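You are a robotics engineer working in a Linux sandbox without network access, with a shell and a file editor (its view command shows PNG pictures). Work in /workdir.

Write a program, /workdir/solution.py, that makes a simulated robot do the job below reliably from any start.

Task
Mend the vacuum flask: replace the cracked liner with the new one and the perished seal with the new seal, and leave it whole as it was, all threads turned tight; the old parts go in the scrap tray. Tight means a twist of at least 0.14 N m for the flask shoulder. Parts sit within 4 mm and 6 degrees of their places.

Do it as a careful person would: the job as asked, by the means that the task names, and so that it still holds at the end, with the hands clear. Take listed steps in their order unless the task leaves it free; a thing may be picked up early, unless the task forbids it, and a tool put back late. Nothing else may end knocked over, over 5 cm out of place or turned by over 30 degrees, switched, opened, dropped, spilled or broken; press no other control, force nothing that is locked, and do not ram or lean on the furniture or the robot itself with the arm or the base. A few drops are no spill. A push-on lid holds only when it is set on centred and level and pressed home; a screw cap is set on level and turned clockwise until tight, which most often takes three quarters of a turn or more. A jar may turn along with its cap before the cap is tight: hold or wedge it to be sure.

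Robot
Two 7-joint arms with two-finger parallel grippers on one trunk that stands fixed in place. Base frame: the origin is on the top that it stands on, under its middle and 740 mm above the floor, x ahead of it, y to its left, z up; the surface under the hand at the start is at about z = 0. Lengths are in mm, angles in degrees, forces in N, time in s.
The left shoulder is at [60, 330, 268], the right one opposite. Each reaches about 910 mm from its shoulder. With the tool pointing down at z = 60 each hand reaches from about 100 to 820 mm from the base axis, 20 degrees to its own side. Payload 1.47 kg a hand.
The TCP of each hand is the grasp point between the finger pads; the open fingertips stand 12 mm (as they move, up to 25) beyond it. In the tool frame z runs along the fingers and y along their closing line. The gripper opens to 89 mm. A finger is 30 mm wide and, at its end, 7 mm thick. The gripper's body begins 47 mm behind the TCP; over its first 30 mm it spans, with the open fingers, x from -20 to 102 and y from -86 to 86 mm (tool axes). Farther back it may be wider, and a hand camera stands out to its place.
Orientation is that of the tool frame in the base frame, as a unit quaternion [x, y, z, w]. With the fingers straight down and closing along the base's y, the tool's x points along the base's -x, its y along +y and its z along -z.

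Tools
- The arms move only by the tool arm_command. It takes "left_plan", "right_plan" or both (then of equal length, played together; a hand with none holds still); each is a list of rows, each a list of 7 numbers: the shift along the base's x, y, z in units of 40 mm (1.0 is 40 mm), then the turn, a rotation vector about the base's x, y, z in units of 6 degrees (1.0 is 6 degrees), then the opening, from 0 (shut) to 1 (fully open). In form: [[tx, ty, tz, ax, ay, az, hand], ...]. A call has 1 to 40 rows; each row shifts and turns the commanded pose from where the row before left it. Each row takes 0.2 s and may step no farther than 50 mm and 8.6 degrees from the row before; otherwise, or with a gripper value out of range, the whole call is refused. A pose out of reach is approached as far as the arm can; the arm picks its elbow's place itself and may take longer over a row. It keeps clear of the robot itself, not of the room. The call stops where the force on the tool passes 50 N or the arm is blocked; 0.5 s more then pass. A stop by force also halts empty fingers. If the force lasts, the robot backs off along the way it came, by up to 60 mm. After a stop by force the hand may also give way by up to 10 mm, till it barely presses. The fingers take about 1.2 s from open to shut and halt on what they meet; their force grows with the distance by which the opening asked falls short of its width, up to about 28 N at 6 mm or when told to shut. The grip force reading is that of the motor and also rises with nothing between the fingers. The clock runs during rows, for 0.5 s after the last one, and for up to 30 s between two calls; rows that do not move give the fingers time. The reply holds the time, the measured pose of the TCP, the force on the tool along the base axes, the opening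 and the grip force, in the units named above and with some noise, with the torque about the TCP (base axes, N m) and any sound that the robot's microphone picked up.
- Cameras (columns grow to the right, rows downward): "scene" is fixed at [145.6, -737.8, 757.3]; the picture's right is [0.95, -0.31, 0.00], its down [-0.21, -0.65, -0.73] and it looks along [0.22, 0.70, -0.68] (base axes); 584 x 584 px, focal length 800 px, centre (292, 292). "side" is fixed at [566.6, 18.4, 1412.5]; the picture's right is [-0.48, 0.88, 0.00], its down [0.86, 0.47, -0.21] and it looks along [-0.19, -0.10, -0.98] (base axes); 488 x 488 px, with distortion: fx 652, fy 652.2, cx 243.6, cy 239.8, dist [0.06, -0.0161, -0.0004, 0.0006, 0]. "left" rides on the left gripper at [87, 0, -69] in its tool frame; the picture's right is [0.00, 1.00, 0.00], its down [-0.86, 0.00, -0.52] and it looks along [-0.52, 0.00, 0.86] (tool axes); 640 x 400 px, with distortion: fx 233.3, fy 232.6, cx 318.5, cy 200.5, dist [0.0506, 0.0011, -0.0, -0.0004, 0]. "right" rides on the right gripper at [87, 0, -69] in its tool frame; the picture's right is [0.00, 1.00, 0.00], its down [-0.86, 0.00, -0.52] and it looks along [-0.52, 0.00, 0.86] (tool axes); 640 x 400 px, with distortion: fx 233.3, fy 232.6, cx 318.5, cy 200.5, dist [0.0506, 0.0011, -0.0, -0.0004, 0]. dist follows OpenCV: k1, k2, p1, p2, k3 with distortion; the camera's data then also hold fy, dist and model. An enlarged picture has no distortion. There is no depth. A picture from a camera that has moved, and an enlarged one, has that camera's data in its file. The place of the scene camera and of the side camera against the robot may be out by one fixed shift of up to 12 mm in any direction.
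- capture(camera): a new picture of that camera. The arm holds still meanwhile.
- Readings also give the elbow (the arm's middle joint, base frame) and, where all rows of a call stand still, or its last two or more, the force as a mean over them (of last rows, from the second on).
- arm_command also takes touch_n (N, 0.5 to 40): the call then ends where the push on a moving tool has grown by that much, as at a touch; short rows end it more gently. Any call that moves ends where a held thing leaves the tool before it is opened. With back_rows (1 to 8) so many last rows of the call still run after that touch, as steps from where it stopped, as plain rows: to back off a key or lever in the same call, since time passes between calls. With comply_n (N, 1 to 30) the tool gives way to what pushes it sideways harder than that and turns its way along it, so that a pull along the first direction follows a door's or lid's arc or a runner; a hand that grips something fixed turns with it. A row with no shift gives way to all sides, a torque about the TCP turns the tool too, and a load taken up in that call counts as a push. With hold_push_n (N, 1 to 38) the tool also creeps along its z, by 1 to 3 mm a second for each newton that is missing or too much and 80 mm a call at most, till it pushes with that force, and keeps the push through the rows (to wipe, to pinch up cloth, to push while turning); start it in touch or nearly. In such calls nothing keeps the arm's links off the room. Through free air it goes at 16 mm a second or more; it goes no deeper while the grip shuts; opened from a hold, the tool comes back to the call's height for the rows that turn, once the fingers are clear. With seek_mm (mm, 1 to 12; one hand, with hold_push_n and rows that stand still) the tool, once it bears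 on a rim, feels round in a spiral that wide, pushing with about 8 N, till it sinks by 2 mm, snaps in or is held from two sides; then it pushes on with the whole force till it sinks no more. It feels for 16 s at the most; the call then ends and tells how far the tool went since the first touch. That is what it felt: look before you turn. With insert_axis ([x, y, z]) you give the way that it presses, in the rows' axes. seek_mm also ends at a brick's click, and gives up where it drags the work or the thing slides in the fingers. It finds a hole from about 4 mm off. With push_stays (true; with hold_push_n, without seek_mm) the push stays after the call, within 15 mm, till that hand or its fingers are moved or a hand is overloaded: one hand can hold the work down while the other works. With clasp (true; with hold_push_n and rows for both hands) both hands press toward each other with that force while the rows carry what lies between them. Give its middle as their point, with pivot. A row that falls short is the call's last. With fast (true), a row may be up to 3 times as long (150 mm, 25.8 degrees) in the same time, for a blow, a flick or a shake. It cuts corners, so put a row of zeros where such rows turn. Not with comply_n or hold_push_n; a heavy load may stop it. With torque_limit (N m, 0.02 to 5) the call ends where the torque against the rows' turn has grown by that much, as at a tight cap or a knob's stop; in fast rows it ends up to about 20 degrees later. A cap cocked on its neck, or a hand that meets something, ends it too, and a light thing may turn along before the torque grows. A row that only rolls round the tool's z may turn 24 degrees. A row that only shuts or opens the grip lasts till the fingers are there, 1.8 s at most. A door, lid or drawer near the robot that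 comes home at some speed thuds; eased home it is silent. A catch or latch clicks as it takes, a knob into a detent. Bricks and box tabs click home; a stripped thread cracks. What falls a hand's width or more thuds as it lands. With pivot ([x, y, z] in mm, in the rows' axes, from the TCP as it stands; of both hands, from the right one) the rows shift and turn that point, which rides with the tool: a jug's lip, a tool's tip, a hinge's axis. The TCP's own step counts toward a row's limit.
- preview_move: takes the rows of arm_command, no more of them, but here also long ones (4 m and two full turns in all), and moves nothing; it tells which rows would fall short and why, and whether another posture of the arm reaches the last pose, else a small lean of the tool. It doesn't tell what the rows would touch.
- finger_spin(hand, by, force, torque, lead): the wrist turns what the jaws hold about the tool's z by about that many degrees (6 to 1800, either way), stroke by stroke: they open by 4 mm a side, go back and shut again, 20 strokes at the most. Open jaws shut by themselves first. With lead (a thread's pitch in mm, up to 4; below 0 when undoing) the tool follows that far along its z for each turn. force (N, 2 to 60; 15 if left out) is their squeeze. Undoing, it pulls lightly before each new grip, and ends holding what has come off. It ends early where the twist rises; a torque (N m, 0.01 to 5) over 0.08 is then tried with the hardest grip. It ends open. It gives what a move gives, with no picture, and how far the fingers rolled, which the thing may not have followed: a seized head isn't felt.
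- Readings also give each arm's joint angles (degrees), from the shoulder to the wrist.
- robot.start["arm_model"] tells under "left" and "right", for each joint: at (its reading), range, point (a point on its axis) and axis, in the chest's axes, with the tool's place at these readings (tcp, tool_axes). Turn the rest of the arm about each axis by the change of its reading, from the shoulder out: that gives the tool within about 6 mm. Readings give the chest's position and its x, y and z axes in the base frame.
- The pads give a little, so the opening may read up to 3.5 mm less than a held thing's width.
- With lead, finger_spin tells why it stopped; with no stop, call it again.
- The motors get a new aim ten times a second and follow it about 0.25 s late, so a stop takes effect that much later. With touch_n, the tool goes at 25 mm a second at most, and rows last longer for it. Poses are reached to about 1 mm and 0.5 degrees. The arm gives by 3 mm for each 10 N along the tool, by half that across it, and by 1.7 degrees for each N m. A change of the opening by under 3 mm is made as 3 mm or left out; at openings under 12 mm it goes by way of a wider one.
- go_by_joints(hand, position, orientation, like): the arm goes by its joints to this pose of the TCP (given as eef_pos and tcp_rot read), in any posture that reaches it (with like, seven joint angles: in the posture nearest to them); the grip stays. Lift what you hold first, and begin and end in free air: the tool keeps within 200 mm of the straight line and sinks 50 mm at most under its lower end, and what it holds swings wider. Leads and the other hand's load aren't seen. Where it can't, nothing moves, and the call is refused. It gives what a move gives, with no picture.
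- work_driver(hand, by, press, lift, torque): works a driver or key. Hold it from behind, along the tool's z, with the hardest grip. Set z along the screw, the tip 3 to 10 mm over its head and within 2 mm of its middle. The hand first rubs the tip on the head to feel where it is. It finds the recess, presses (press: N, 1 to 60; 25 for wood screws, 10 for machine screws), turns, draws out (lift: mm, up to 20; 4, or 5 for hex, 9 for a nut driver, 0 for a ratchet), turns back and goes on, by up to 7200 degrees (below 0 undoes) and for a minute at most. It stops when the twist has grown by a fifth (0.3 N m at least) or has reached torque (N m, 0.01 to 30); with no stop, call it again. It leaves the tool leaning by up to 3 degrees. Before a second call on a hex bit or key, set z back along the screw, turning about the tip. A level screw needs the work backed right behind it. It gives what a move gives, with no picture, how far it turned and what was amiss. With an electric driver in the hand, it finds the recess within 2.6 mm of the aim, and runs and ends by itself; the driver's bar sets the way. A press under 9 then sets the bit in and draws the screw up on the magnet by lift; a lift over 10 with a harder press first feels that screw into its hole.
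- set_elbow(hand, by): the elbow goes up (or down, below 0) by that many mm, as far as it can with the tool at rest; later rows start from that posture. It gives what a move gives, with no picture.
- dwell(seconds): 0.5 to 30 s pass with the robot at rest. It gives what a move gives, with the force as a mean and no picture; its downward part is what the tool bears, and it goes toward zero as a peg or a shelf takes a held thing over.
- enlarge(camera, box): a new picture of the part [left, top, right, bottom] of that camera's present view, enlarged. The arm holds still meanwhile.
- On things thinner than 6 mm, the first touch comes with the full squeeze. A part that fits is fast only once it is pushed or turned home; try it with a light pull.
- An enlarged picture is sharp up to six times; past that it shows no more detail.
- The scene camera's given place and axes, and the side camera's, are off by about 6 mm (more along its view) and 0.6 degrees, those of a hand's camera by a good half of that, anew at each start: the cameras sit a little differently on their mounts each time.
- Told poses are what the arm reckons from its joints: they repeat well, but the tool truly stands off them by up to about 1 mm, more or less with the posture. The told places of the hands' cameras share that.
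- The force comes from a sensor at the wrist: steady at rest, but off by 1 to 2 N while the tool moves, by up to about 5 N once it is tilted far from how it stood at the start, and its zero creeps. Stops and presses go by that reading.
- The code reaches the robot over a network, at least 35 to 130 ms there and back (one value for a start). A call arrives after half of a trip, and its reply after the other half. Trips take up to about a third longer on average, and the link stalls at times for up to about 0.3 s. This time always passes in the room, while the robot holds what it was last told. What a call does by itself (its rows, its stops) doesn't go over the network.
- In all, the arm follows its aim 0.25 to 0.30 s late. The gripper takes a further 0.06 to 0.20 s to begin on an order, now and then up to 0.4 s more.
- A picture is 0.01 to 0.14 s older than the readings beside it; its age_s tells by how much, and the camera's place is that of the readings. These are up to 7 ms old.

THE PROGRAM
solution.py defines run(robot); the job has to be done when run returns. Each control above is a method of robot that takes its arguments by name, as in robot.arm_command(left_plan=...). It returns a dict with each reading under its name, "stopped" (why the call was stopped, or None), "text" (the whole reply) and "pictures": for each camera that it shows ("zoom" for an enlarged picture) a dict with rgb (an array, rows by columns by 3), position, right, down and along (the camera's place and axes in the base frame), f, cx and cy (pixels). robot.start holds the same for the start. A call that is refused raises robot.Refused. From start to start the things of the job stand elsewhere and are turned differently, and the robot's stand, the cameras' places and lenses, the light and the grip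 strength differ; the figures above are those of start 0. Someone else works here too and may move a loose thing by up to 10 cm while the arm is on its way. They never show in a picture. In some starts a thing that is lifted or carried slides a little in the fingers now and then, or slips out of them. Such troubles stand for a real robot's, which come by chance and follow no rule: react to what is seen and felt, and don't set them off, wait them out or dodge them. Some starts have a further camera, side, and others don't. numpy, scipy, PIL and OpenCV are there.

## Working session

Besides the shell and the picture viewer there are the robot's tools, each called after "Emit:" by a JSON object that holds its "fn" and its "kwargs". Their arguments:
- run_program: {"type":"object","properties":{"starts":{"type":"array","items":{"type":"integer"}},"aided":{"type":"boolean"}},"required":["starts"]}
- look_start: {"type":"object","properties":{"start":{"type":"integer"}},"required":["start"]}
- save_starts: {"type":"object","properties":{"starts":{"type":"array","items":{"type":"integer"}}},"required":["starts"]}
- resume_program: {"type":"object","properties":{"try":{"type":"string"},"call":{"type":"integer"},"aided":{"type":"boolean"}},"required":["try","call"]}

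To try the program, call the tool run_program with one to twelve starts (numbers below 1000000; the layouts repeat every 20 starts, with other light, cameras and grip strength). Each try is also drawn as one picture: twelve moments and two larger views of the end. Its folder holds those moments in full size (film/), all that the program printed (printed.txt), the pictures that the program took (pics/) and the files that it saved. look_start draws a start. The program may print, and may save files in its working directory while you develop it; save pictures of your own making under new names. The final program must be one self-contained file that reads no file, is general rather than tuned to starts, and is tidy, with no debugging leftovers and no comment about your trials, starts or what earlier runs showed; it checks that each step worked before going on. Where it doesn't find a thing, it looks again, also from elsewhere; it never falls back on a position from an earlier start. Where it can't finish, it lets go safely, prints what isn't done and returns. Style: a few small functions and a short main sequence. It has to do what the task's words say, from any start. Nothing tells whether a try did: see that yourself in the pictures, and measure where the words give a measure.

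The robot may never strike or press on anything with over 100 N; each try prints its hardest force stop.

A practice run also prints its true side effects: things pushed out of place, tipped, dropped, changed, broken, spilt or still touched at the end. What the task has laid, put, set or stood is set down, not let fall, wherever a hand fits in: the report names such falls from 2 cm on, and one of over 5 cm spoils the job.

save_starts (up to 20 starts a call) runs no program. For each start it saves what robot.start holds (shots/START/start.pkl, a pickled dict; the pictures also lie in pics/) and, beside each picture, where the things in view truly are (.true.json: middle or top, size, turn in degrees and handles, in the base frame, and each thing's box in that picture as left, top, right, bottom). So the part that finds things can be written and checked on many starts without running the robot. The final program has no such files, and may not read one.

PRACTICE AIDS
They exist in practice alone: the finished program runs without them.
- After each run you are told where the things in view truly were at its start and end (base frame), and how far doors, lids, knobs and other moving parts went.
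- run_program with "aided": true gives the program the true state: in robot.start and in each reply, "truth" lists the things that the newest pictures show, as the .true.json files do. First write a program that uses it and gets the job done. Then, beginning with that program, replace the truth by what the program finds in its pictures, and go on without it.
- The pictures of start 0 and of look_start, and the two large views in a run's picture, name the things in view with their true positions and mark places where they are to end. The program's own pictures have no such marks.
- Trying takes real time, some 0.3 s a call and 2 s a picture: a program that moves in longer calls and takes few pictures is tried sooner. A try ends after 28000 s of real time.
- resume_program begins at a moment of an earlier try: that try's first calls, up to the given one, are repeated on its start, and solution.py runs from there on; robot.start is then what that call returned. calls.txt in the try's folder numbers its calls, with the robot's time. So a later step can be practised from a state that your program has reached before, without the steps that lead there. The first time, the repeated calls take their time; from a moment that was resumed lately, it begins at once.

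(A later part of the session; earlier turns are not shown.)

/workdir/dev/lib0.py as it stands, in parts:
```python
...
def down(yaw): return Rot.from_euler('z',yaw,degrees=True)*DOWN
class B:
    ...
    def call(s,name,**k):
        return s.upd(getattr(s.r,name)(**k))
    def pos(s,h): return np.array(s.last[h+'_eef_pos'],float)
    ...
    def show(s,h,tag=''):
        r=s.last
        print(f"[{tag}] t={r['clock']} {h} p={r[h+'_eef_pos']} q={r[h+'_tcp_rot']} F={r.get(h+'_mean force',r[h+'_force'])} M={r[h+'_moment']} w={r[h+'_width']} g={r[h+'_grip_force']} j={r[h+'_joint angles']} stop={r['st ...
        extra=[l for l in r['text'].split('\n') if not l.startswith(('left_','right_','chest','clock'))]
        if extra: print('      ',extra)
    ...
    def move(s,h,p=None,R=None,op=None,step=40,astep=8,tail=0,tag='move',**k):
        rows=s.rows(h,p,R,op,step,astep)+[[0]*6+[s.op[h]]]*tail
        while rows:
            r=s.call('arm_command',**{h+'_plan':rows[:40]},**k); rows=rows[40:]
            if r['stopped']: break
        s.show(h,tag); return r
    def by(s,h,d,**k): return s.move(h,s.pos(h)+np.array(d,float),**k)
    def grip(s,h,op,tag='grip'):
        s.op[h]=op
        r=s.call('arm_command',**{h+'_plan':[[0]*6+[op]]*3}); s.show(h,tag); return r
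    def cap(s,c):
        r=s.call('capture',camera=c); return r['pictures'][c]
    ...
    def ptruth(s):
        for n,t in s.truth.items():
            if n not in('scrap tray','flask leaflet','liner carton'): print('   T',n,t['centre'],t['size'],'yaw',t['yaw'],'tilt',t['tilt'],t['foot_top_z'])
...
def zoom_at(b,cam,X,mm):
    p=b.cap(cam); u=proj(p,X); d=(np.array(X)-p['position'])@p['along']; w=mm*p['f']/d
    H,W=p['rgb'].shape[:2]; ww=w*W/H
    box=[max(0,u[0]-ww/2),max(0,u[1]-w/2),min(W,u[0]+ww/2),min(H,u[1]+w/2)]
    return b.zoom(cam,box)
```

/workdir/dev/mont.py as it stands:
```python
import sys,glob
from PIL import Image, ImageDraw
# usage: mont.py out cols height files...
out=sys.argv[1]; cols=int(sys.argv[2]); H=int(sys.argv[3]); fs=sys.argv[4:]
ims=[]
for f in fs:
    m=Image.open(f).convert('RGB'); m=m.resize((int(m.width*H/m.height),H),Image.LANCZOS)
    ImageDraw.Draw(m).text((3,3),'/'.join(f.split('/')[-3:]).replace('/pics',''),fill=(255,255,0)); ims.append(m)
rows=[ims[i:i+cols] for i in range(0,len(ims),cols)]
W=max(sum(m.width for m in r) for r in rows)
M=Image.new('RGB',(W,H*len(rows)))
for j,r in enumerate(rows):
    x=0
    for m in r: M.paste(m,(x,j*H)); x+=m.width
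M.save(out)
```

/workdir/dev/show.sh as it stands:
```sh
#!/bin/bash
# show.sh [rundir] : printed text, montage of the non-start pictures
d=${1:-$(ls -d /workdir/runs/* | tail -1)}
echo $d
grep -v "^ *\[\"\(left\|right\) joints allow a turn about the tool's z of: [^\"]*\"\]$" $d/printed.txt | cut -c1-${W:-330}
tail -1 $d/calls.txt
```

```bash
cd /workdir; cat >> dev/lib0.py <<'EOF'
def pt(b,*names):
    for n in names:
        t=b.truth.get(n)
        if t: print('   T',n,t['centre'],'yaw',t['yaw'],'tilt',t['tilt'],t['foot_top_z'])
def rel(b,h,d=(0,0,0),yaw=0,n=1,tail=0,tag='rel',**k):
    rows=[list(np.array(d)/n/40)+[0,0,yaw/n/6,b.op[h]]]*n+[[0]*6+[b.op[h]]]*tail
    r=b.call('arm_command',**{h+'_plan':rows},**k); b.show(h,tag); return r
EOF
cat > dev/e1.py <<'EOF'
def run(robot):
    b=B(robot); h='left'
    c=np.array([349,-133,0.])
    b.op[h]=0
    for i in range(5):
        rel(b,h,[0,0,3],tail=3,tag='pull'); b.cap('right'); pt(b,'flask body','flask shoulder')
    zoom_at(b,'right',c+[0,0,130],300)
EOF
cat dev/lib0.py dev/e1.py > solution.py
```

```text
(no output)
```

Emit:
{"fn": "resume_program", "kwargs": {"try": "007_start0", "call": 57, "aided": true}}

```text
start 0: the program ran to its end; ended at 70 s after 12 calls; force stops 0; side effects: flask shoulder is still touched; picture: runs/008_start0/film.png
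truly, at the start (base frame, mm): flask body middle [357.0, -154.0, 68.0], turned -68.0 degrees; new liner middle [419.0, -347.0, 96.0], turned -122.0 degrees; new seal middle [169.0, -246.0, 6.0], turned 30.0 degrees; flask cover middle [348.0, -131.0, 207.0], turned -68.0 degrees; flask shoulder middle [348.0, -131.0, 166.0], turned -68.0 degrees; scrap tray top [383.0, 150.0, 4.0], turned 90.0 degrees; scrap tray middle [383.0, 150.0, 18.0], turned -90.0 degrees; flask leaflet middle [637.0, 69.0, 133.0], turned -84.0 degrees; liner carton middle [419.0, -347.0, 25.0], turned -122.0 degrees
truly, at the end (base frame, mm): flask body middle [359.0, -152.0, 79.0], turned -62.0 degrees; new liner middle [419.0, -347.0, 96.0], turned -122.0 degrees; new seal middle [169.0, -246.0, 6.0], turned 30.0 degrees; pouring ring middle [347.0, -131.0, 226.0], turned -102.0 degrees; cork stopper middle [347.0, -131.0, 222.0], turned -102.0 degrees; flask cover middle [200.0, 29.0, 36.0], turned -68.0 degrees; flask shoulder middle [347.0, -131.0, 181.0], turned -102.0 degrees; scrap tray top [383.0, 150.0, 4.0], turned 90.0 degrees; liner carton middle [419.0, -347.0, 25.0], turned -122.0 degrees; scrap tray middle [383.0, 150.0, 18.0], turned -90.0 degrees; flask leaflet middle [637.0, 69.0, 133.0], turned -84.0 degrees; spares carton middle [683.0, -580.0, 60.0], turned -86.0 degrees
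[pull] t=63.9 left p=[346.7, -130.7, 200.0] q=[0.545, 0.839, -0.002, 0.004] F=[0.75, -1.36, 0.32] M=[-0.19, -0.12, 0.01] w=50.8 g=27.0 j=[80.7, 16.2, -25.3, 103.0, 7.8, 62.0, 166.7] stop=None
       ["left joints allow a turn about the tool's z of: [350.0, -10.0]"]
   T flask body [359.0, -154.0, 68.0] yaw -62.0 tilt 0 [0.0, 135.0]
   T flask shoulder [347.0, -131.0, 169.0] yaw -102.0 tilt 0 [126.0, 212.0]
[pull] t=65.4 left p=[346.4, -130.5, 201.4] q=[0.545, 0.839, 0.0, 0.0] F=[0.1, -0.12, -4.02] M=[0.03, 0.01, 0.01] w=50.8 g=26.5 j=[80.6, 16.5, -25.3, 102.3, 7.8, 63.0, 166.7] stop=None
       ["left joints allow a turn about the tool's z of: [350.0, -10.0]"]
   T flask body [359.0, -153.0, 69.0] yaw -62.0 tilt 0 [1.0, 137.0]
   T flask shoulder [347.0, -131.0, 170.0] yaw -102.0 tilt 0 [127.0, 214.0]
[pull] t=66.9 left p=[346.5, -130.4, 204.8] q=[0.545, 0.839, 0.0, 0.0] F=[0.25, 0.01, -4.16] M=[0.0, 0.04, 0.01] w=50.8 g=26.4 j=[80.6, 16.2, -25.3, 102.1, 7.7, 63.4, 166.8] stop=None
       ["left joints allow a turn about the tool's z of: [350.0, -10.0]"]
   T flask body [358.0, -152.0, 72.0] yaw -62.0 tilt 0 [4.0, 140.0]
   T flask shoulder [347.0, -131.0, 174.0] yaw -102.0 tilt 0 [130.0, 217.0]
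[pull] t=68.4 left p=[347.2, -130.3, 209.0] q=[0.545, 0.839, 0.0, 0.0] F=[-0.07, -0.08, -4.31] M=[0.02, 0.0, 0.01] w=50.8 g=26.9 j=[80.6, 16.1, -25.3, 101.5, 7.6, 64.1, 166.8] stop=None
       ["left joints allow a turn about the tool's z of: [350.0, -10.0]"]
   T flask body [359.0, -152.0, 76.0] yaw -62.0 tilt 0 [8.0, 144.0]
   T flask shoulder [347.0, -131.0, 178.0] yaw -102.0 tilt 0 [134.0, 222.0]
[pull] t=69.9 left p=[347.0, -130.1, 211.8] q=[0.545, 0.839, 0.0, 0.0] F=[0.18, 0.0, -4.03] M=[0.02, 0.03, -0.01] w=50.8 g=26.8 j=[80.6, 15.9, -25.3, 101.3, 7.4, 64.4, 166.9] stop=None
       ["left joints allow a turn about the tool's z of: [350.0, -10.0]"]
   T flask body [359.0, -152.0, 79.0] yaw -62.0 tilt 0 [11.0, 147.0]
   T flask shoulder [347.0, -131.0, 181.0] yaw -102.0 tilt 0 [137.0, 224.0]
```

```bash
cd /workdir; cat > dev/e1.py <<'EOF'
def run(robot):
    b=B(robot); h='left'
    c=np.array([347,-130.5,0.])
    b.op[h]=0
    rel(b,h,[0,0,-14],n=4,touch_n=4.5,tag='down')
    b.grip(h,0.75)
    rel(b,h,yaw=-312,n=13,tail=2)
    b.move(h,[c[0],c[1],200],down(-20),tail=2)
    b.grip(h,0.0)
    for i in range(7):
        rel(b,h,yaw=45,n=3,hold_push_n=6,tag='turn')
        z=b.pos(h)[2]
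        rel(b,h,[0,0,10],n=2,tail=3,tag='pull'); b.cap('right'); pt(b,'flask body','flask shoulder')
        if b.last['left_mean force'][2]>-2.5: break
        rel(b,h,[0,0,-12],n=3,touch_n=4.5,tag='down')
    zoom_at(b,'right',c+[0,0,130],300)
EOF
cat dev/lib0.py dev/e1.py > solution.py; tail -1 runs/008_start0/calls.txt
```

```text
69 70.1 s enlarge
```

Emit:
{"fn": "resume_program", "kwargs": {"try": "008_start0", "call": 69, "aided": true}}

```text
start 0: the program ran to its end; ended at 110 s after 35 calls; force stops 0; side effects: flask shoulder is still touched; picture: runs/009_start0/film.png
truly, at the start (base frame, mm): flask body middle [357.0, -154.0, 68.0], turned -68.0 degrees; new liner middle [419.0, -347.0, 96.0], turned -122.0 degrees; new seal middle [169.0, -246.0, 6.0], turned 30.0 degrees; flask cover middle [348.0, -131.0, 207.0], turned -68.0 degrees; flask shoulder middle [348.0, -131.0, 166.0], turned -68.0 degrees; scrap tray top [383.0, 150.0, 4.0], turned 90.0 degrees; scrap tray middle [383.0, 150.0, 18.0], turned -90.0 degrees; flask leaflet middle [637.0, 69.0, 133.0], turned -84.0 degrees; liner carton middle [419.0, -347.0, 25.0], turned -122.0 degrees
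truly, at the end (base frame, mm): flask body middle [363.0, -150.0, 68.0], turned -51.0 degrees; new liner middle [419.0, -347.0, 96.0], turned -122.0 degrees; new seal middle [169.0, -246.0, 6.0], turned 30.0 degrees; pouring ring middle [347.0, -131.0, 217.0], turned -146.0 degrees; cork stopper middle [348.0, -131.0, 213.0], turned -146.0 degrees; flask cover middle [200.0, 29.0, 36.0], turned -68.0 degrees; flask shoulder middle [347.0, -131.0, 172.0], turned -146.0 degrees; scrap tray top [383.0, 150.0, 4.0], turned 90.0 degrees; liner carton middle [419.0, -347.0, 25.0], turned -122.0 degrees; scrap tray middle [383.0, 150.0, 18.0], turned -90.0 degrees; flask leaflet middle [637.0, 69.0, 133.0], turned -84.0 degrees; spares carton middle [683.0, -580.0, 60.0], turned -86.0 degrees
t"]
[turn] t=102.7 left p=[347.7, -131.3, 202.1] q=[0.818, 0.575, 0.002, 0.0] F=[-0.2, 2.3, 7.7] M=[0.23, 0.12, -0.02] w=50.8 g=27.0 j=[68.9, 15.5, -12.0, 102.0, 3.3, 62.8, 126.0] stop=None
       ["left joints allow a turn about the tool's z of: [310.0, -50.0]"]
[pull] t=104.3 left p=[347.2, -130.6, 205.2] q=[0.819, 0.574, 0.002, 0.0] F=[0.1, -0.11, -4.16] M=[0.02, 0.04, 0.01] w=50.8 g=27.2 j=[68.8, 15.3, -11.9, 101.8, 3.2, 63.3, 125.9] stop=None
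       ["left joints allow a turn about the tool's z of: [310.0, -50.0]"]
   T flask body [362.0, -151.0, 71.0] yaw -53.0 tilt 0 [3.0, 138.0]
   T flask shoulder [347.0, -131.0, 174.0] yaw 168.0 tilt 0 [131.0, 218.0]
[down] t=105.7 left p=[347.5, -131.3, 202.3] q=[0.819, 0.574, 0.001, 0.0] F=[-0.5, 0.5, -0.3] M=[0.03, 0.05, 0.0] w=50.8 g=27.2 j=[68.6, 15.5, -11.7, 102.0, 3.3, 62.8, 125.8] stop=stopped in row 3 (left hand): the force on the tool changed by as much as was asked; the commanded pose now lies on the row's line, as far along as the tool got
       ["left joints allow a turn about the tool's z of: [310.0, -50.0]", "stopped in row 3 (left hand): the force on the tool changed by as much as was asked; the commanded pose now lies on the row's line, as far along as the tool got"]
[turn] t=106.9 left p=[347.7, -130.9, 202.5] q=[0.536, 0.844, 0.001, 0.002] F=[-0.4, 2.0, 7.9] M=[0.23, 0.1, -0.02] w=50.8 g=27.6 j=[72.3, 15.6, -15.9, 102.1, 4.5, 62.8, 170.1] stop=None
       ["left joints allow a turn about the tool's z of: [350.0, -10.0]"]
[pull] t=108.5 left p=[346.9, -130.0, 205.5] q=[0.536, 0.844, 0.001, 0.001] F=[-0.02, -0.12, -4.09] M=[0.05, 0.01, 0.0] w=50.8 g=27.4 j=[72.3, 15.3, -15.8, 102.1, 4.4, 63.2, 170.2] stop=None
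       ["left joints allow a turn about the tool's z of: [350.0, -10.0]"]
   T flask body [363.0, -150.0, 70.0] yaw -52.0 tilt 0 [3.0, 138.0]
   T flask shoulder [347.0, -130.0, 174.0] yaw -146.0 tilt 0 [131.0, 218.0]
[down] t=109.9 left p=[347.5, -131.0, 202.7] q=[0.536, 0.844, 0.0, 0.003] F=[-0.4, -0.2, -0.2] M=[-0.04, -0.02, 0.0] w=50.8 g=27.0 j=[72.2, 15.5, -15.7, 102.4, 4.5, 62.5, 170.2] stop=stopped in row 3 (left hand): the force on the tool changed by as much as was asked; the commanded pose now lies on the row's line, as far along as the tool got
       ["left joints allow a turn about the tool's z of: [350.0, -10.0]", "stopped in row 3 (left hand): the force on the tool changed by as much as was asked; the commanded pose now lies on the row's line, as far along as the tool got"]
```

```bash
cd /workdir; W=150 dev/show.sh | grep -v "joints allow"
```

```text
/workdir/runs/009_start0
[down] t=72.0 left p=[347.2, -130.4, 200.3] q=[0.545, 0.839, 0.0, 0.001] F=[0.1, 0.0, -2.0] M=[-0.04, 0.0, 0.0] w=50.8 g=26.4 j=[80.4, 16.4, -25.0, 10
[grip] t=73.6 left p=[347.2, -130.4, 200.2] q=[0.545, 0.839, 0.0, 0.001] F=[-0.02, 0.06, -0.06] M=[0.0, 0.01, 0.01] w=67.2 g=0.2 j=[80.4, 16.4, -25.0,
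[rel] t=77.2 left p=[346.7, -130.4, 200.4] q=[0.156, 0.988, -0.003, 0.0] F=[0.15, 0.06, 0.11] M=[-0.02, -0.02, 0.01] w=67.2 g=0.0 j=[49.6, 15.1, 9.4, 
[move] t=78.4 left p=[347.2, -130.1, 199.4] q=[0.173, 0.985, 0.002, 0.001] F=[0.11, -0.16, 0.41] M=[0.04, 0.04, 0.0] w=67.2 g=0.1 j=[49.5, 15.4, 9.6, 
[grip] t=80.2 left p=[347.1, -130.1, 200.0] q=[0.173, 0.985, 0.002, 0.001] F=[0.2, -0.11, 0.42] M=[0.0, 0.03, 0.0] w=51.2 g=27.4 j=[49.5, 15.4, 9.6, 1
[turn] t=81.4 left p=[347.3, -131.1, 200.5] q=[-0.216, 0.976, 0.004, 0.0] F=[-1.6, 2.9, 8.3] M=[0.2, 0.13, -0.03] w=51.2 g=28.1 j=[52.9, 15.6, 5.9, 10
[pull] t=83.0 left p=[347.0, -130.8, 203.8] q=[-0.216, 0.976, 0.004, 0.0] F=[0.07, -0.07, -3.98] M=[0.03, 0.0, 0.0] w=51.2 g=27.3 j=[52.7, 15.4, 6.0, 
   T flask body [359.0, -153.0, 71.0] yaw -61.0 tilt 0 [3.0, 139.0]
   T flask shoulder [347.0, -131.0, 173.0] yaw -57.0 tilt 0 [130.0, 216.0]
[down] t=84.4 left p=[347.4, -131.4, 200.3] q=[-0.216, 0.976, 0.004, 0.0] F=[-0.3, 0.7, -0.1] M=[0.04, 0.04, 0.01] w=51.2 g=27.7 j=[52.6, 15.7, 6.2, 1
[turn] t=85.6 left p=[347.2, -131.0, 200.5] q=[-0.575, 0.818, 0.002, 0.0] F=[-1.3, 0.4, 6.8] M=[0.17, -0.08, -0.02] w=51.2 g=27.2 j=[55.9, 15.4, 2.4, 
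[pull] t=87.2 left p=[347.0, -130.7, 204.2] q=[-0.575, 0.818, 0.004, -0.001] F=[0.06, 0.15, -3.95] M=[0.01, 0.01, 0.0] w=51.2 g=27.0 j=[55.8, 15.3, 2.
   T flask body [359.0, -152.0, 71.0] yaw -60.0 tilt 0 [3.0, 139.0]
   T flask shoulder [347.0, -131.0, 173.0] yaw -12.0 tilt 0 [130.0, 217.0]
[down] t=88.7 left p=[347.4, -131.3, 200.8] q=[-0.575, 0.818, 0.003, -0.001] F=[-0.3, 0.4, 0.0] M=[-0.01, 0.03, 0.0] w=51.2 g=27.1 j=[55.6, 15.5, 2.7,
[turn] t=89.9 left p=[347.4, -131.3, 201.0] q=[0.843, -0.537, 0.001, 0.002] F=[-2.7, 1.3, 9.1] M=[0.19, 0.12, -0.01] w=51.2 g=27.4 j=[59.0, 15.1, -1.1
[pull] t=91.6 left p=[346.6, -129.6, 203.6] q=[0.842, -0.539, 0.0, 0.001] F=[0.01, -0.19, -3.99] M=[0.06, 0.01, 0.01] w=51.2 g=26.9 j=[58.9, 14.8, -1.
   T flask body [360.0, -152.0, 70.0] yaw -59.0 tilt 0 [2.0, 138.0]
   T flask shoulder [347.0, -130.0, 172.0] yaw 33.0 tilt 0 [129.0, 216.0]
[down] t=93.0 left p=[347.3, -130.8, 201.3] q=[0.842, -0.539, 0.002, 0.002] F=[-0.3, 0.0, -0.7] M=[-0.01, -0.05, 0.0] w=51.2 g=27.6 j=[58.8, 14.9, -0.
[turn] t=94.2 left p=[347.4, -132.2, 201.4] q=[0.985, -0.173, 0.003, 0.003] F=[-1.2, -0.4, 8.0] M=[0.09, -0.15, -0.03] w=51.2 g=27.1 j=[62.3, 15.0, -4
[pull] t=95.8 left p=[347.2, -130.4, 204.2] q=[0.984, -0.175, 0.0, 0.002] F=[0.09, -0.13, -4.26] M=[0.05, 0.02, 0.0] w=51.2 g=27.2 j=[62.0, 14.9, -4.5
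   T flask body [360.0, -152.0, 70.0] yaw -57.0 tilt 1 [2.0, 139.0]
   T flask shoulder [347.0, -131.0, 173.0] yaw 78.0 tilt 1 [129.0, 217.0]
[down] t=97.2 left p=[347.4, -131.1, 201.9] q=[0.984, -0.175, 0.0, 0.003] F=[-0.4, -0.5, -0.2] M=[0.03, -0.05, -0.01] w=51.2 g=27.5 j=[61.9, 15.0, -4.
[turn] t=98.4 left p=[347.9, -132.3, 201.9] q=[0.976, 0.219, 0.002, 0.001] F=[-0.5, -1.3, 6.6] M=[0.17, -0.1, -0.01] w=50.8 g=26.9 j=[65.6, 15.4, -8.3
[pull] t=100.0 left p=[346.8, -130.1, 205.5] q=[0.976, 0.216, 0.003, 0.001] F=[0.11, -0.29, -4.29] M=[0.06, 0.03, 0.0] w=50.8 g=27.4 j=[65.5, 14.8, -8
   T flask body [362.0, -151.0, 71.0] yaw -54.0 tilt 0 [3.0, 139.0]
   T flask shoulder [347.0, -130.0, 174.0] yaw 123.0 tilt 0 [131.0, 218.0]
[down] t=101.5 left p=[346.9, -130.7, 201.9] q=[0.976, 0.216, 0.003, 0.0] F=[-0.3, 0.5, -0.3] M=[0.09, 0.0, 0.01] w=50.8 g=26.8 j=[65.4, 15.1, -8.0, 1
[turn] t=102.7 left p=[347.7, -131.3, 202.1] q=[0.818, 0.575, 0.002, 0.0] F=[-0.2, 2.3, 7.7] M=[0.23, 0.12, -0.02] w=50.8 g=27.0 j=[68.9, 15.5, -12.0,
[pull] t=104.3 left p=[347.2, -130.6, 205.2] q=[0.819, 0.574, 0.002, 0.0] F=[0.1, -0.11, -4.16] M=[0.02, 0.04, 0.01] w=50.8 g=27.2 j=[68.8, 15.3, -11.
   T flask body [362.0, -151.0, 71.0] yaw -53.0 tilt 0 [3.0, 138.0]
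   T flask shoulder [347.0, -131.0, 174.0] yaw 168.0 tilt 0 [131.0, 218.0]
[down] t=105.7 left p=[347.5, -131.3, 202.3] q=[0.819, 0.574, 0.001, 0.0] F=[-0.5, 0.5, -0.3] M=[0.03, 0.05, 0.0] w=50.8 g=27.2 j=[68.6, 15.5, -11.7, 
[turn] t=106.9 left p=[347.7, -130.9, 202.5] q=[0.536, 0.844, 0.001, 0.002] F=[-0.4, 2.0, 7.9] M=[0.23, 0.1, -0.02] w=50.8 g=27.6 j=[72.3, 15.6, -15.9
[pull] t=108.5 left p=[346.9, -130.0, 205.5] q=[0.536, 0.844, 0.001, 0.001] F=[-0.02, -0.12, -4.09] M=[0.05, 0.01, 0.0] w=50.8 g=27.4 j=[72.3, 15.3, -
   T flask body [363.0, -150.0, 70.0] yaw -52.0 tilt 0 [3.0, 138.0]
   T flask shoulder [347.0, -130.0, 174.0] yaw -146.0 tilt 0 [131.0, 218.0]
[down] t=109.9 left p=[347.5, -131.0, 202.7] q=[0.536, 0.844, 0.0, 0.003] F=[-0.4, -0.2, -0.2] M=[-0.04, -0.02, 0.0] w=50.8 g=27.0 j=[72.2, 15.5, -15.
104 110.1 s enlarge
```

```bash
cd /workdir; cat > dev/e1.py <<'EOF'
def run(robot):
    b=B(robot); h='left'
    c=np.array([347,-130.5,0.])
    b.op[h]=0
    for k in range(3):
        b.grip(h,0.75)
        rel(b,h,yaw=-300,n=13,tail=2)
        b.move(h,[c[0],c[1],b.pos(h)[2]],down(-20),tail=2)
        b.grip(h,0.0)
        for i in range(5):
            rel(b,h,yaw=60,n=3,hold_push_n=12,tag='turn')
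            z=b.pos(h)[2]
            rel(b,h,[0,0,14],n=2,tail=3,tag='pull'); b.cap('right'); pt(b,'flask body','flask shoulder')
            if b.last['left_mean force'][2]>-2.5:
                zoom_at(b,'right',c+[0,0,130],300)
                rel(b,h,[0,0,30],n=2,tail=3,tag='pull')
                zoom_at(b,'right',c+[0,0,130],300)
                rel(b,h,[0,0,60],n=2,tail=3,tag='pull')
                zoom_at(b,'right',c+[0,0,130],300); b.cap(h); b.ptruth()
                return
            rel(b,h,[0,0,-12],n=3,touch_n=4.5,tag='down')
EOF
sed -i "s/extra=\[l for l in r\['text'\].split('\\\\n') if not l.startswith(('left_','right_','chest','clock'))\]/extra=[l for l in r['text'].split('\\\\n') if not l.startswith(('left_','right_','chest','clock','left joints','right joints','stopped in'))]/" dev/lib0.py; sed -i "s/stop={r\['stopped'\]}/stop={str(r['stopped'])[:70]}/" dev/lib0.py; grep -n "extra=" dev/lib0.py
cat dev/lib0.py dev/e1.py > solution.py
```

```text
22:        extra=[l for l in r['text'].split('\n') if not l.startswith(('left_','right_','chest','clock','left joints','right joints','stopped in'))]
```

Emit:
{"fn": "resume_program", "kwargs": {"try": "009_start0", "call": 104, "aided": true}}

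```text
start 0: the program ran to its end; ended at 130 s after 20 calls; force stops 0; side effects: flask shoulder is still touched; picture: runs/010_start0/film.png
truly, at the start (base frame, mm): flask body middle [357.0, -154.0, 68.0], turned -68.0 degrees; new liner middle [419.0, -347.0, 96.0], turned -122.0 degrees; new seal middle [169.0, -246.0, 6.0], turned 30.0 degrees; flask cover middle [348.0, -131.0, 207.0], turned -68.0 degrees; flask shoulder middle [348.0, -131.0, 166.0], turned -68.0 degrees; scrap tray top [383.0, 150.0, 4.0], turned 90.0 degrees; scrap tray middle [383.0, 150.0, 18.0], turned -90.0 degrees; flask leaflet middle [637.0, 69.0, 133.0], turned -84.0 degrees; liner carton middle [419.0, -347.0, 25.0], turned -122.0 degrees
truly, at the end (base frame, mm): flask body middle [363.0, -149.0, 68.0], turned -48.0 degrees; new liner middle [419.0, -347.0, 96.0], turned -122.0 degrees; new seal middle [169.0, -246.0, 6.0], turned 30.0 degrees; pouring ring middle [347.0, -130.0, 312.0], turned -26.0 degrees; cork stopper middle [347.0, -130.0, 308.0], turned -26.0 degrees; flask cover middle [200.0, 29.0, 36.0], turned -68.0 degrees; flask shoulder middle [346.0, -130.0, 267.0], turned -26.0 degrees; cracked liner middle [346.0, -130.0, 103.0], turned -48.0 degrees; perished seal middle [346.0, -130.0, 192.0], turned -48.0 degrees; scrap tray top [383.0, 150.0, 4.0], turned 90.0 degrees; liner carton middle [419.0, -347.0, 25.0], turned -122.0 degrees; spares carton middle [683.0, -580.0, 60.0], turned -86.0 degrees; scrap tray middle [383.0, 150.0, 18.0], turned -90.0 degrees; flask leaflet middle [637.0, 69.0, 133.0], turned -84.0 degrees
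F=[-2.6, 3.4, 12.0] M=[0.22, 0.2, 0.0] w=50.8 g=27.4 j=[45.6, 15.7, 14.1, 101.7, -4.3, 63.3, -78.7] stop=None
[pull] t=121.3 left p=[346.5, -130.5, 206.7] q=[-0.343, 0.939, 0.003, 0.0] F=[0.23, -0.03, -4.2] M=[0.04, 0.05, 0.0] w=50.8 g=26.8 j=[45.5, 15.4, 14.2, 101.6, -4.2, 63.8, -78.9] stop=None
   T flask body [362.0, -149.0, 71.0] yaw -51.0 tilt 0 [3.0, 139.0]
   T flask shoulder [347.0, -130.0, 176.0] yaw -86.0 tilt 0 [132.0, 219.0]
[down] t=122.8 left p=[346.6, -131.0, 203.6] q=[-0.343, 0.939, 0.002, 0.0] F=[-0.5, 0.5, -0.6] M=[0.04, -0.02, 0.01] w=50.8 g=27.1 j=[45.4, 15.6, 14.2, 101.9, -4.3, 63.2, -78.7] stop=stopped in row 3 (left hand): the force on the tool changed by as much
[turn] t=124.0 left p=[347.7, -132.3, 203.1] q=[0.766, -0.643, 0.003, 0.001] F=[-0.3, 0.0, 11.6] M=[0.18, -0.03, -0.1] w=50.8 g=26.8 j=[50.3, 15.2, 8.7, 102.1, -2.5, 62.5, -20.2] stop=None
[pull] t=125.6 left p=[346.8, -131.0, 207.6] q=[0.767, -0.642, -0.001, 0.002] F=[0.23, -0.06, -0.83] M=[0.02, 0.05, -0.01] w=50.8 g=27.1 j=[50.1, 15.0, 8.8, 101.6, -2.1, 63.6, -20.4] stop=None
   T flask body [363.0, -149.0, 68.0] yaw -48.0 tilt 0 [0.0, 135.0]
   T flask shoulder [346.0, -130.0, 176.0] yaw -26.0 tilt 0 [133.0, 220.0]
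[pull] t=127.5 left p=[346.7, -130.4, 238.2] q=[0.767, -0.642, -0.001, 0.002] F=[0.01, 0.0, -0.81] M=[0.01, 0.02, 0.01] w=50.8 g=27.3 j=[49.9, 13.7, 9.0, 98.3, -1.9, 68.2, -20.5] stop=None
[pull] t=129.2 left p=[346.7, -130.4, 297.8] q=[0.767, -0.642, -0.001, 0.002] F=[0.0, -0.01, -0.39] M=[0.04, 0.02, 0.01] w=50.8 g=27.2 j=[49.7, 12.8, 9.5, 89.8, -1.8, 77.7, -20.6] stop=None
   T flask body [363.0, -149.0, 68.0] [146.0, 95.0, 135.0] yaw -48.0 tilt 0 [0.0, 135.0]
   T new liner [419.0, -347.0, 96.0] [78.0, 78.0, 185.0] yaw -122.0 tilt 0 [4.0, 189.0]
   T new seal [169.0, -246.0, 6.0] [44.0, 44.0, 12.0] yaw 30.0 tilt 0 [0.0, 12.0]
   T pouring ring [347.0, -130.0, 312.0] [47.0, 47.0, 20.0] yaw -26.0 tilt 0 [302.0, 322.0]
   T cork stopper [347.0, -130.0, 308.0] [38.0, 38.0, 58.0] yaw -26.0 tilt 0 [279.0, 337.0]
   T flask cover [200.0, 29.0, 36.0] [59.0, 59.0, 72.0] yaw -68.0 tilt 0 [0.0, 72.0]
   T flask shoulder [346.0, -130.0, 267.0] [94.0, 94.0, 86.0] yaw -26.0 tilt 0 [223.0, 310.0]
   T spares carton [683.0, -580.0, 60.0] [220.0, 150.0, 120.0] yaw -86.0 tilt 0 [0.0, 120.0]
   T cracked liner [346.0, -130.0, 103.0] [78.0, 78.0, 185.0] yaw -48.0 tilt 0 [10.0, 195.0]
   T perished seal [346.0, -130.0, 192.0] [44.0, 44.0, 12.0] yaw -48.0 tilt 0 [186.0, 198.0]
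```

```bash
cd /workdir; W=130 dev/show.sh | grep -v "^.down"; python3 dev/mont.py v/a.png 2 500 $(ls runs/010_start0/pics/*zoom.png) $(ls runs/010_start0/pics/*left.png | tail -1)
```

```text
/workdir/runs/010_start0
[grip] t=111.7 left p=[347.5, -130.7, 202.3] q=[0.536, 0.844, 0.0, 0.003] F=[-0.1, -0.28, 0.26] M=[0.04, 0.01, 0.0] w=67.2 g=0.1 j
[rel] t=115.3 left p=[347.3, -130.5, 202.2] q=[0.045, 0.999, 0.001, 0.0] F=[-0.11, -0.41, 0.23] M=[0.06, 0.01, 0.01] w=67.2 g=0.1 
[move] t=116.7 left p=[346.3, -130.2, 202.4] q=[0.171, 0.985, 0.001, 0.001] F=[-0.1, -0.2, 0.15] M=[0.05, 0.0, 0.01] w=67.2 g=0.1 
[grip] t=118.5 left p=[346.4, -130.0, 202.5] q=[0.171, 0.985, 0.0, 0.001] F=[-0.06, 0.01, 0.27] M=[0.03, 0.0, 0.01] w=50.8 g=27.2 
[turn] t=119.7 left p=[347.0, -131.4, 203.2] q=[-0.344, 0.939, 0.002, 0.0] F=[-2.6, 3.4, 12.0] M=[0.22, 0.2, 0.0] w=50.8 g=27.4 j=
[pull] t=121.3 left p=[346.5, -130.5, 206.7] q=[-0.343, 0.939, 0.003, 0.0] F=[0.23, -0.03, -4.2] M=[0.04, 0.05, 0.0] w=50.8 g=26.8
   T flask body [362.0, -149.0, 71.0] yaw -51.0 tilt 0 [3.0, 139.0]
   T flask shoulder [347.0, -130.0, 176.0] yaw -86.0 tilt 0 [132.0, 219.0]
[turn] t=124.0 left p=[347.7, -132.3, 203.1] q=[0.766, -0.643, 0.003, 0.001] F=[-0.3, 0.0, 11.6] M=[0.18, -0.03, -0.1] w=50.8 g=26
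[pull] t=125.6 left p=[346.8, -131.0, 207.6] q=[0.767, -0.642, -0.001, 0.002] F=[0.23, -0.06, -0.83] M=[0.02, 0.05, -0.01] w=50.8 
   T flask body [363.0, -149.0, 68.0] yaw -48.0 tilt 0 [0.0, 135.0]
   T flask shoulder [346.0, -130.0, 176.0] yaw -26.0 tilt 0 [133.0, 220.0]
[pull] t=127.5 left p=[346.7, -130.4, 238.2] q=[0.767, -0.642, -0.001, 0.002] F=[0.01, 0.0, -0.81] M=[0.01, 0.02, 0.01] w=50.8 g=2
[pull] t=129.2 left p=[346.7, -130.4, 297.8] q=[0.767, -0.642, -0.001, 0.002] F=[0.0, -0.01, -0.39] M=[0.04, 0.02, 0.01] w=50.8 g=
   T flask body [363.0, -149.0, 68.0] [146.0, 95.0, 135.0] yaw -48.0 tilt 0 [0.0, 135.0]
   T new liner [419.0, -347.0, 96.0] [78.0, 78.0, 185.0] yaw -122.0 tilt 0 [4.0, 189.0]
   T new seal [169.0, -246.0, 6.0] [44.0, 44.0, 12.0] yaw 30.0 tilt 0 [0.0, 12.0]
   T pouring ring [347.0, -130.0, 312.0] [47.0, 47.0, 20.0] yaw -26.0 tilt 0 [302.0, 322.0]
   T cork stopper [347.0, -130.0, 308.0] [38.0, 38.0, 58.0] yaw -26.0 tilt 0 [279.0, 337.0]
   T flask cover [200.0, 29.0, 36.0] [59.0, 59.0, 72.0] yaw -68.0 tilt 0 [0.0, 72.0]
   T flask shoulder [346.0, -130.0, 267.0] [94.0, 94.0, 86.0] yaw -26.0 tilt 0 [223.0, 310.0]
   T spares carton [683.0, -580.0, 60.0] [220.0, 150.0, 120.0] yaw -86.0 tilt 0 [0.0, 120.0]
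   T cracked liner [346.0, -130.0, 103.0] [78.0, 78.0, 185.0] yaw -48.0 tilt 0 [10.0, 195.0]
   T perished seal [346.0, -130.0, 192.0] [44.0, 44.0, 12.0] yaw -48.0 tilt 0 [186.0, 198.0]
124 129.5 s capture
```

View /workdir/v/a.png

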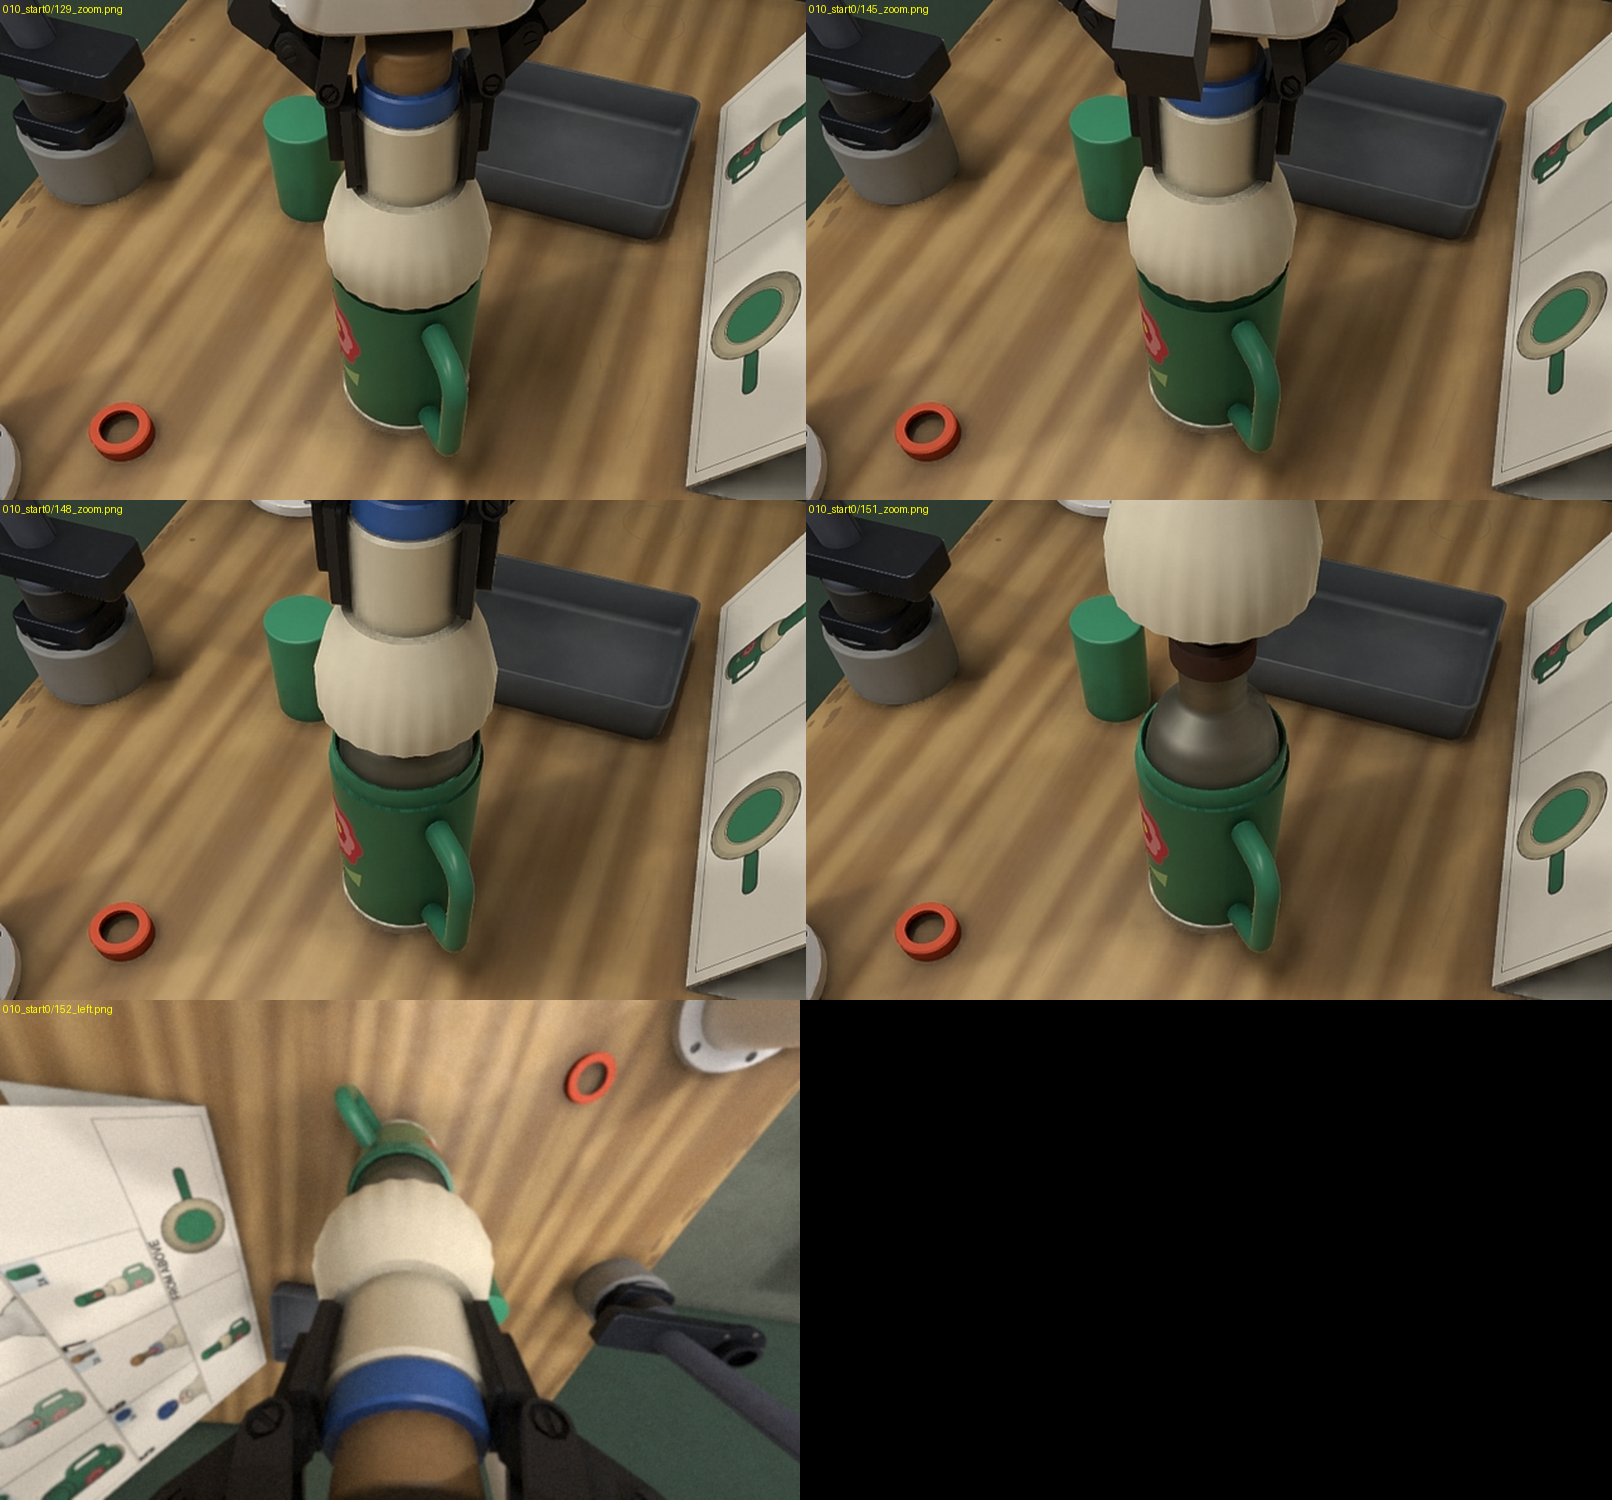

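```bash
cd /workdir; cat > dev/e1.py <<'EOF'
def run(robot):
    b=B(robot); h='left'
    c=np.array([346.3,-130.3,0.])
    b.op[h]=0
    b.move(h,[300,-20,310],down(0)); b.move(h,[300,-10,85],down(0))
    b.by(h,[0,0,-20],touch_n=3,step=5)
    b.grip(h,0.9)
    b.by(h,[0,0,100],tail=2); zoom_at(b,h,[300,-10,80],130)
    b.by(h,[0,0,110])
    b.move(h,[c[0],c[1],280],down(0),tail=2); zoom_at(b,h,c+[0,0,190],130)
    zoom_at(b,'right',c+[0,0,170],120)
    b.move(h,[c[0],c[1],210],down(0),op=0.65,tail=2)
    b.grip(h,0.0)
    zoom_at(b,'right',c+[0,0,170],120)
    for i in range(5):
        rel(b,h,[0,0,2],tail=3,tag='pull'); b.cap('right'); pt(b,'cracked liner','perished seal')
    rel(b,h,[0,0,50],n=2,tail=3,tag='pull'); b.cap(h); pt(b,'cracked liner','perished seal')
    zoom_at(b,'right',c+[0,0,190],150)
EOF
cat dev/lib0.py dev/e1.py > solution.py
```

```text
(no output)
```

Emit:
{"fn": "resume_program", "kwargs": {"try": "010_start0", "call": 124, "aided": true}}

```text
start 0: the program ran to its end; ended at 156 s after 31 calls; force stops 0; side effects: none; picture: runs/011_start0/film.png
truly, at the start (base frame, mm): flask body middle [357.0, -154.0, 68.0], turned -68.0 degrees; new liner middle [419.0, -347.0, 96.0], turned -122.0 degrees; new seal middle [169.0, -246.0, 6.0], turned 30.0 degrees; flask cover middle [348.0, -131.0, 207.0], turned -68.0 degrees; flask shoulder middle [348.0, -131.0, 166.0], turned -68.0 degrees; scrap tray top [383.0, 150.0, 4.0], turned 90.0 degrees; scrap tray middle [383.0, 150.0, 18.0], turned -90.0 degrees; flask leaflet middle [637.0, 69.0, 133.0], turned -84.0 degrees; liner carton middle [419.0, -347.0, 25.0], turned -122.0 degrees
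truly, at the end (base frame, mm): flask body middle [363.0, -148.0, 68.0], turned -48.0 degrees; new liner middle [419.0, -347.0, 96.0], turned -122.0 degrees; new seal middle [169.0, -246.0, 6.0], turned 30.0 degrees; pouring ring middle [300.0, -10.0, 88.0], turned -126.0 degrees; cork stopper middle [299.0, -9.0, 84.0], turned -126.0 degrees; flask cover middle [200.0, 29.0, 36.0], turned -68.0 degrees; flask shoulder middle [300.0, -10.0, 43.0], turned -126.0 degrees; cracked liner middle [346.0, -130.0, 155.0], turned -45.0 degrees; perished seal middle [346.0, -130.0, 247.0], turned -45.0 degrees; scrap tray top [383.0, 150.0, 4.0], turned 90.0 degrees; liner carton middle [419.0, -347.0, 25.0], turned -122.0 degrees; spares carton middle [683.0, -580.0, 60.0], turned -86.0 degrees; scrap tray middle [383.0, 150.0, 18.0], turned -90.0 degrees; flask leaflet middle [637.0, 69.0, 133.0], turned -84.0 degrees
-0.34, -0.03] M=[0.01, 0.0, 0.01] w=80.0 g=0.1 j=[45.8, 13.4, 14.0, 92.1, -3.2, 75.2, -119.8] stop=None
[move] t=144.4 left p=[345.9, -130.4, 209.8] q=[0.001, 1.0, 0.001, -0.002] F=[0.47, -0.28, -0.26] M=[0.01, 0.04, 0.01] w=58.0 g=0.1 j=[45.3, 15.1, 14.3, 101.4, -4.0, 64.1, -119.2] stop=None
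[grip] t=146.2 left p=[345.9, -130.3, 210.0] q=[0.001, 1.0, 0.001, -0.001] F=[0.28, 0.0, 0.2] M=[0.0, 0.04, 0.0] w=43.2 g=27.4 j=[45.3, 15.1, 14.3, 101.4, -4.0, 64.1, -119.2] stop=None
[pull] t=148.3 left p=[346.2, -130.3, 212.5] q=[0.001, 1.0, 0.001, -0.001] F=[0.27, 0.24, 0.37] M=[-0.01, -0.01, 0.01] w=39.6 g=25.8 j=[45.3, 15.0, 14.3, 101.1, -4.0, 64.5, -119.2] stop=None
   T cracked liner [346.0, -130.0, 103.0] yaw -47.0 tilt 0 [10.0, 195.0]
   T perished seal [346.0, -131.0, 194.0] yaw -47.0 tilt 1 [188.0, 201.0]
[pull] t=149.8 left p=[346.2, -130.3, 213.2] q=[0.001, 1.0, 0.001, -0.001] F=[0.27, -0.13, -1.66] M=[0.02, 0.06, 0.0] w=39.6 g=26.1 j=[45.3, 14.9, 14.4, 101.1, -4.0, 64.6, -119.2] stop=None
   T cracked liner [346.0, -130.0, 103.0] yaw -47.0 tilt 1 [10.0, 196.0]
   T perished seal [346.0, -131.0, 195.0] yaw -47.0 tilt 0 [189.0, 201.0]
[pull] t=151.3 left p=[346.3, -130.1, 215.5] q=[0.001, 1.0, 0.001, -0.001] F=[0.36, 0.1, -1.83] M=[-0.01, 0.07, 0.01] w=40.0 g=27.0 j=[45.2, 14.8, 14.4, 100.9, -3.9, 64.9, -119.2] stop=None
   T cracked liner [346.0, -130.0, 104.0] yaw -46.0 tilt 1 [11.0, 197.0]
   T perished seal [346.0, -130.0, 196.0] yaw -46.0 tilt 0 [190.0, 202.0]
[pull] t=152.8 left p=[346.0, -129.9, 217.9] q=[0.001, 1.0, 0.001, -0.001] F=[0.23, -0.17, -2.21] M=[0.03, 0.04, 0.0] w=38.8 g=23.8 j=[45.2, 14.6, 14.4, 100.7, -3.9, 65.2, -119.3] stop=None
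   T cracked liner [345.0, -129.0, 105.0] yaw -46.0 tilt 1 [12.0, 199.0]
   T perished seal [346.0, -130.0, 197.0] yaw -46.0 tilt 0 [191.0, 203.0]
[pull] t=154.3 left p=[346.0, -130.2, 219.1] q=[0.001, 1.0, 0.001, -0.001] F=[0.42, -0.05, -2.16] M=[0.0, 0.07, 0.0] w=39.2 g=25.4 j=[45.2, 14.6, 14.4, 100.6, -3.9, 65.4, -119.3] stop=None
   T cracked liner [345.0, -129.0, 106.0] yaw -45.0 tilt 0 [13.0, 198.0]
   T perished seal [346.0, -130.0, 198.0] yaw -45.0 tilt 0 [191.0, 204.0]
[pull] t=156.0 left p=[346.5, -130.2, 269.8] q=[0.001, 1.0, 0.001, -0.001] F=[0.17, -0.04, -1.94] M=[0.04, 0.03, 0.0] w=40.0 g=26.6 j=[44.9, 13.2, 15.0, 94.0, -3.5, 73.3, -119.6] stop=None
   T cracked liner [346.0, -130.0, 155.0] yaw -45.0 tilt 0 [62.0, 248.0]
   T perished seal [346.0, -130.0, 247.0] yaw -45.0 tilt 0 [241.0, 253.0]
```

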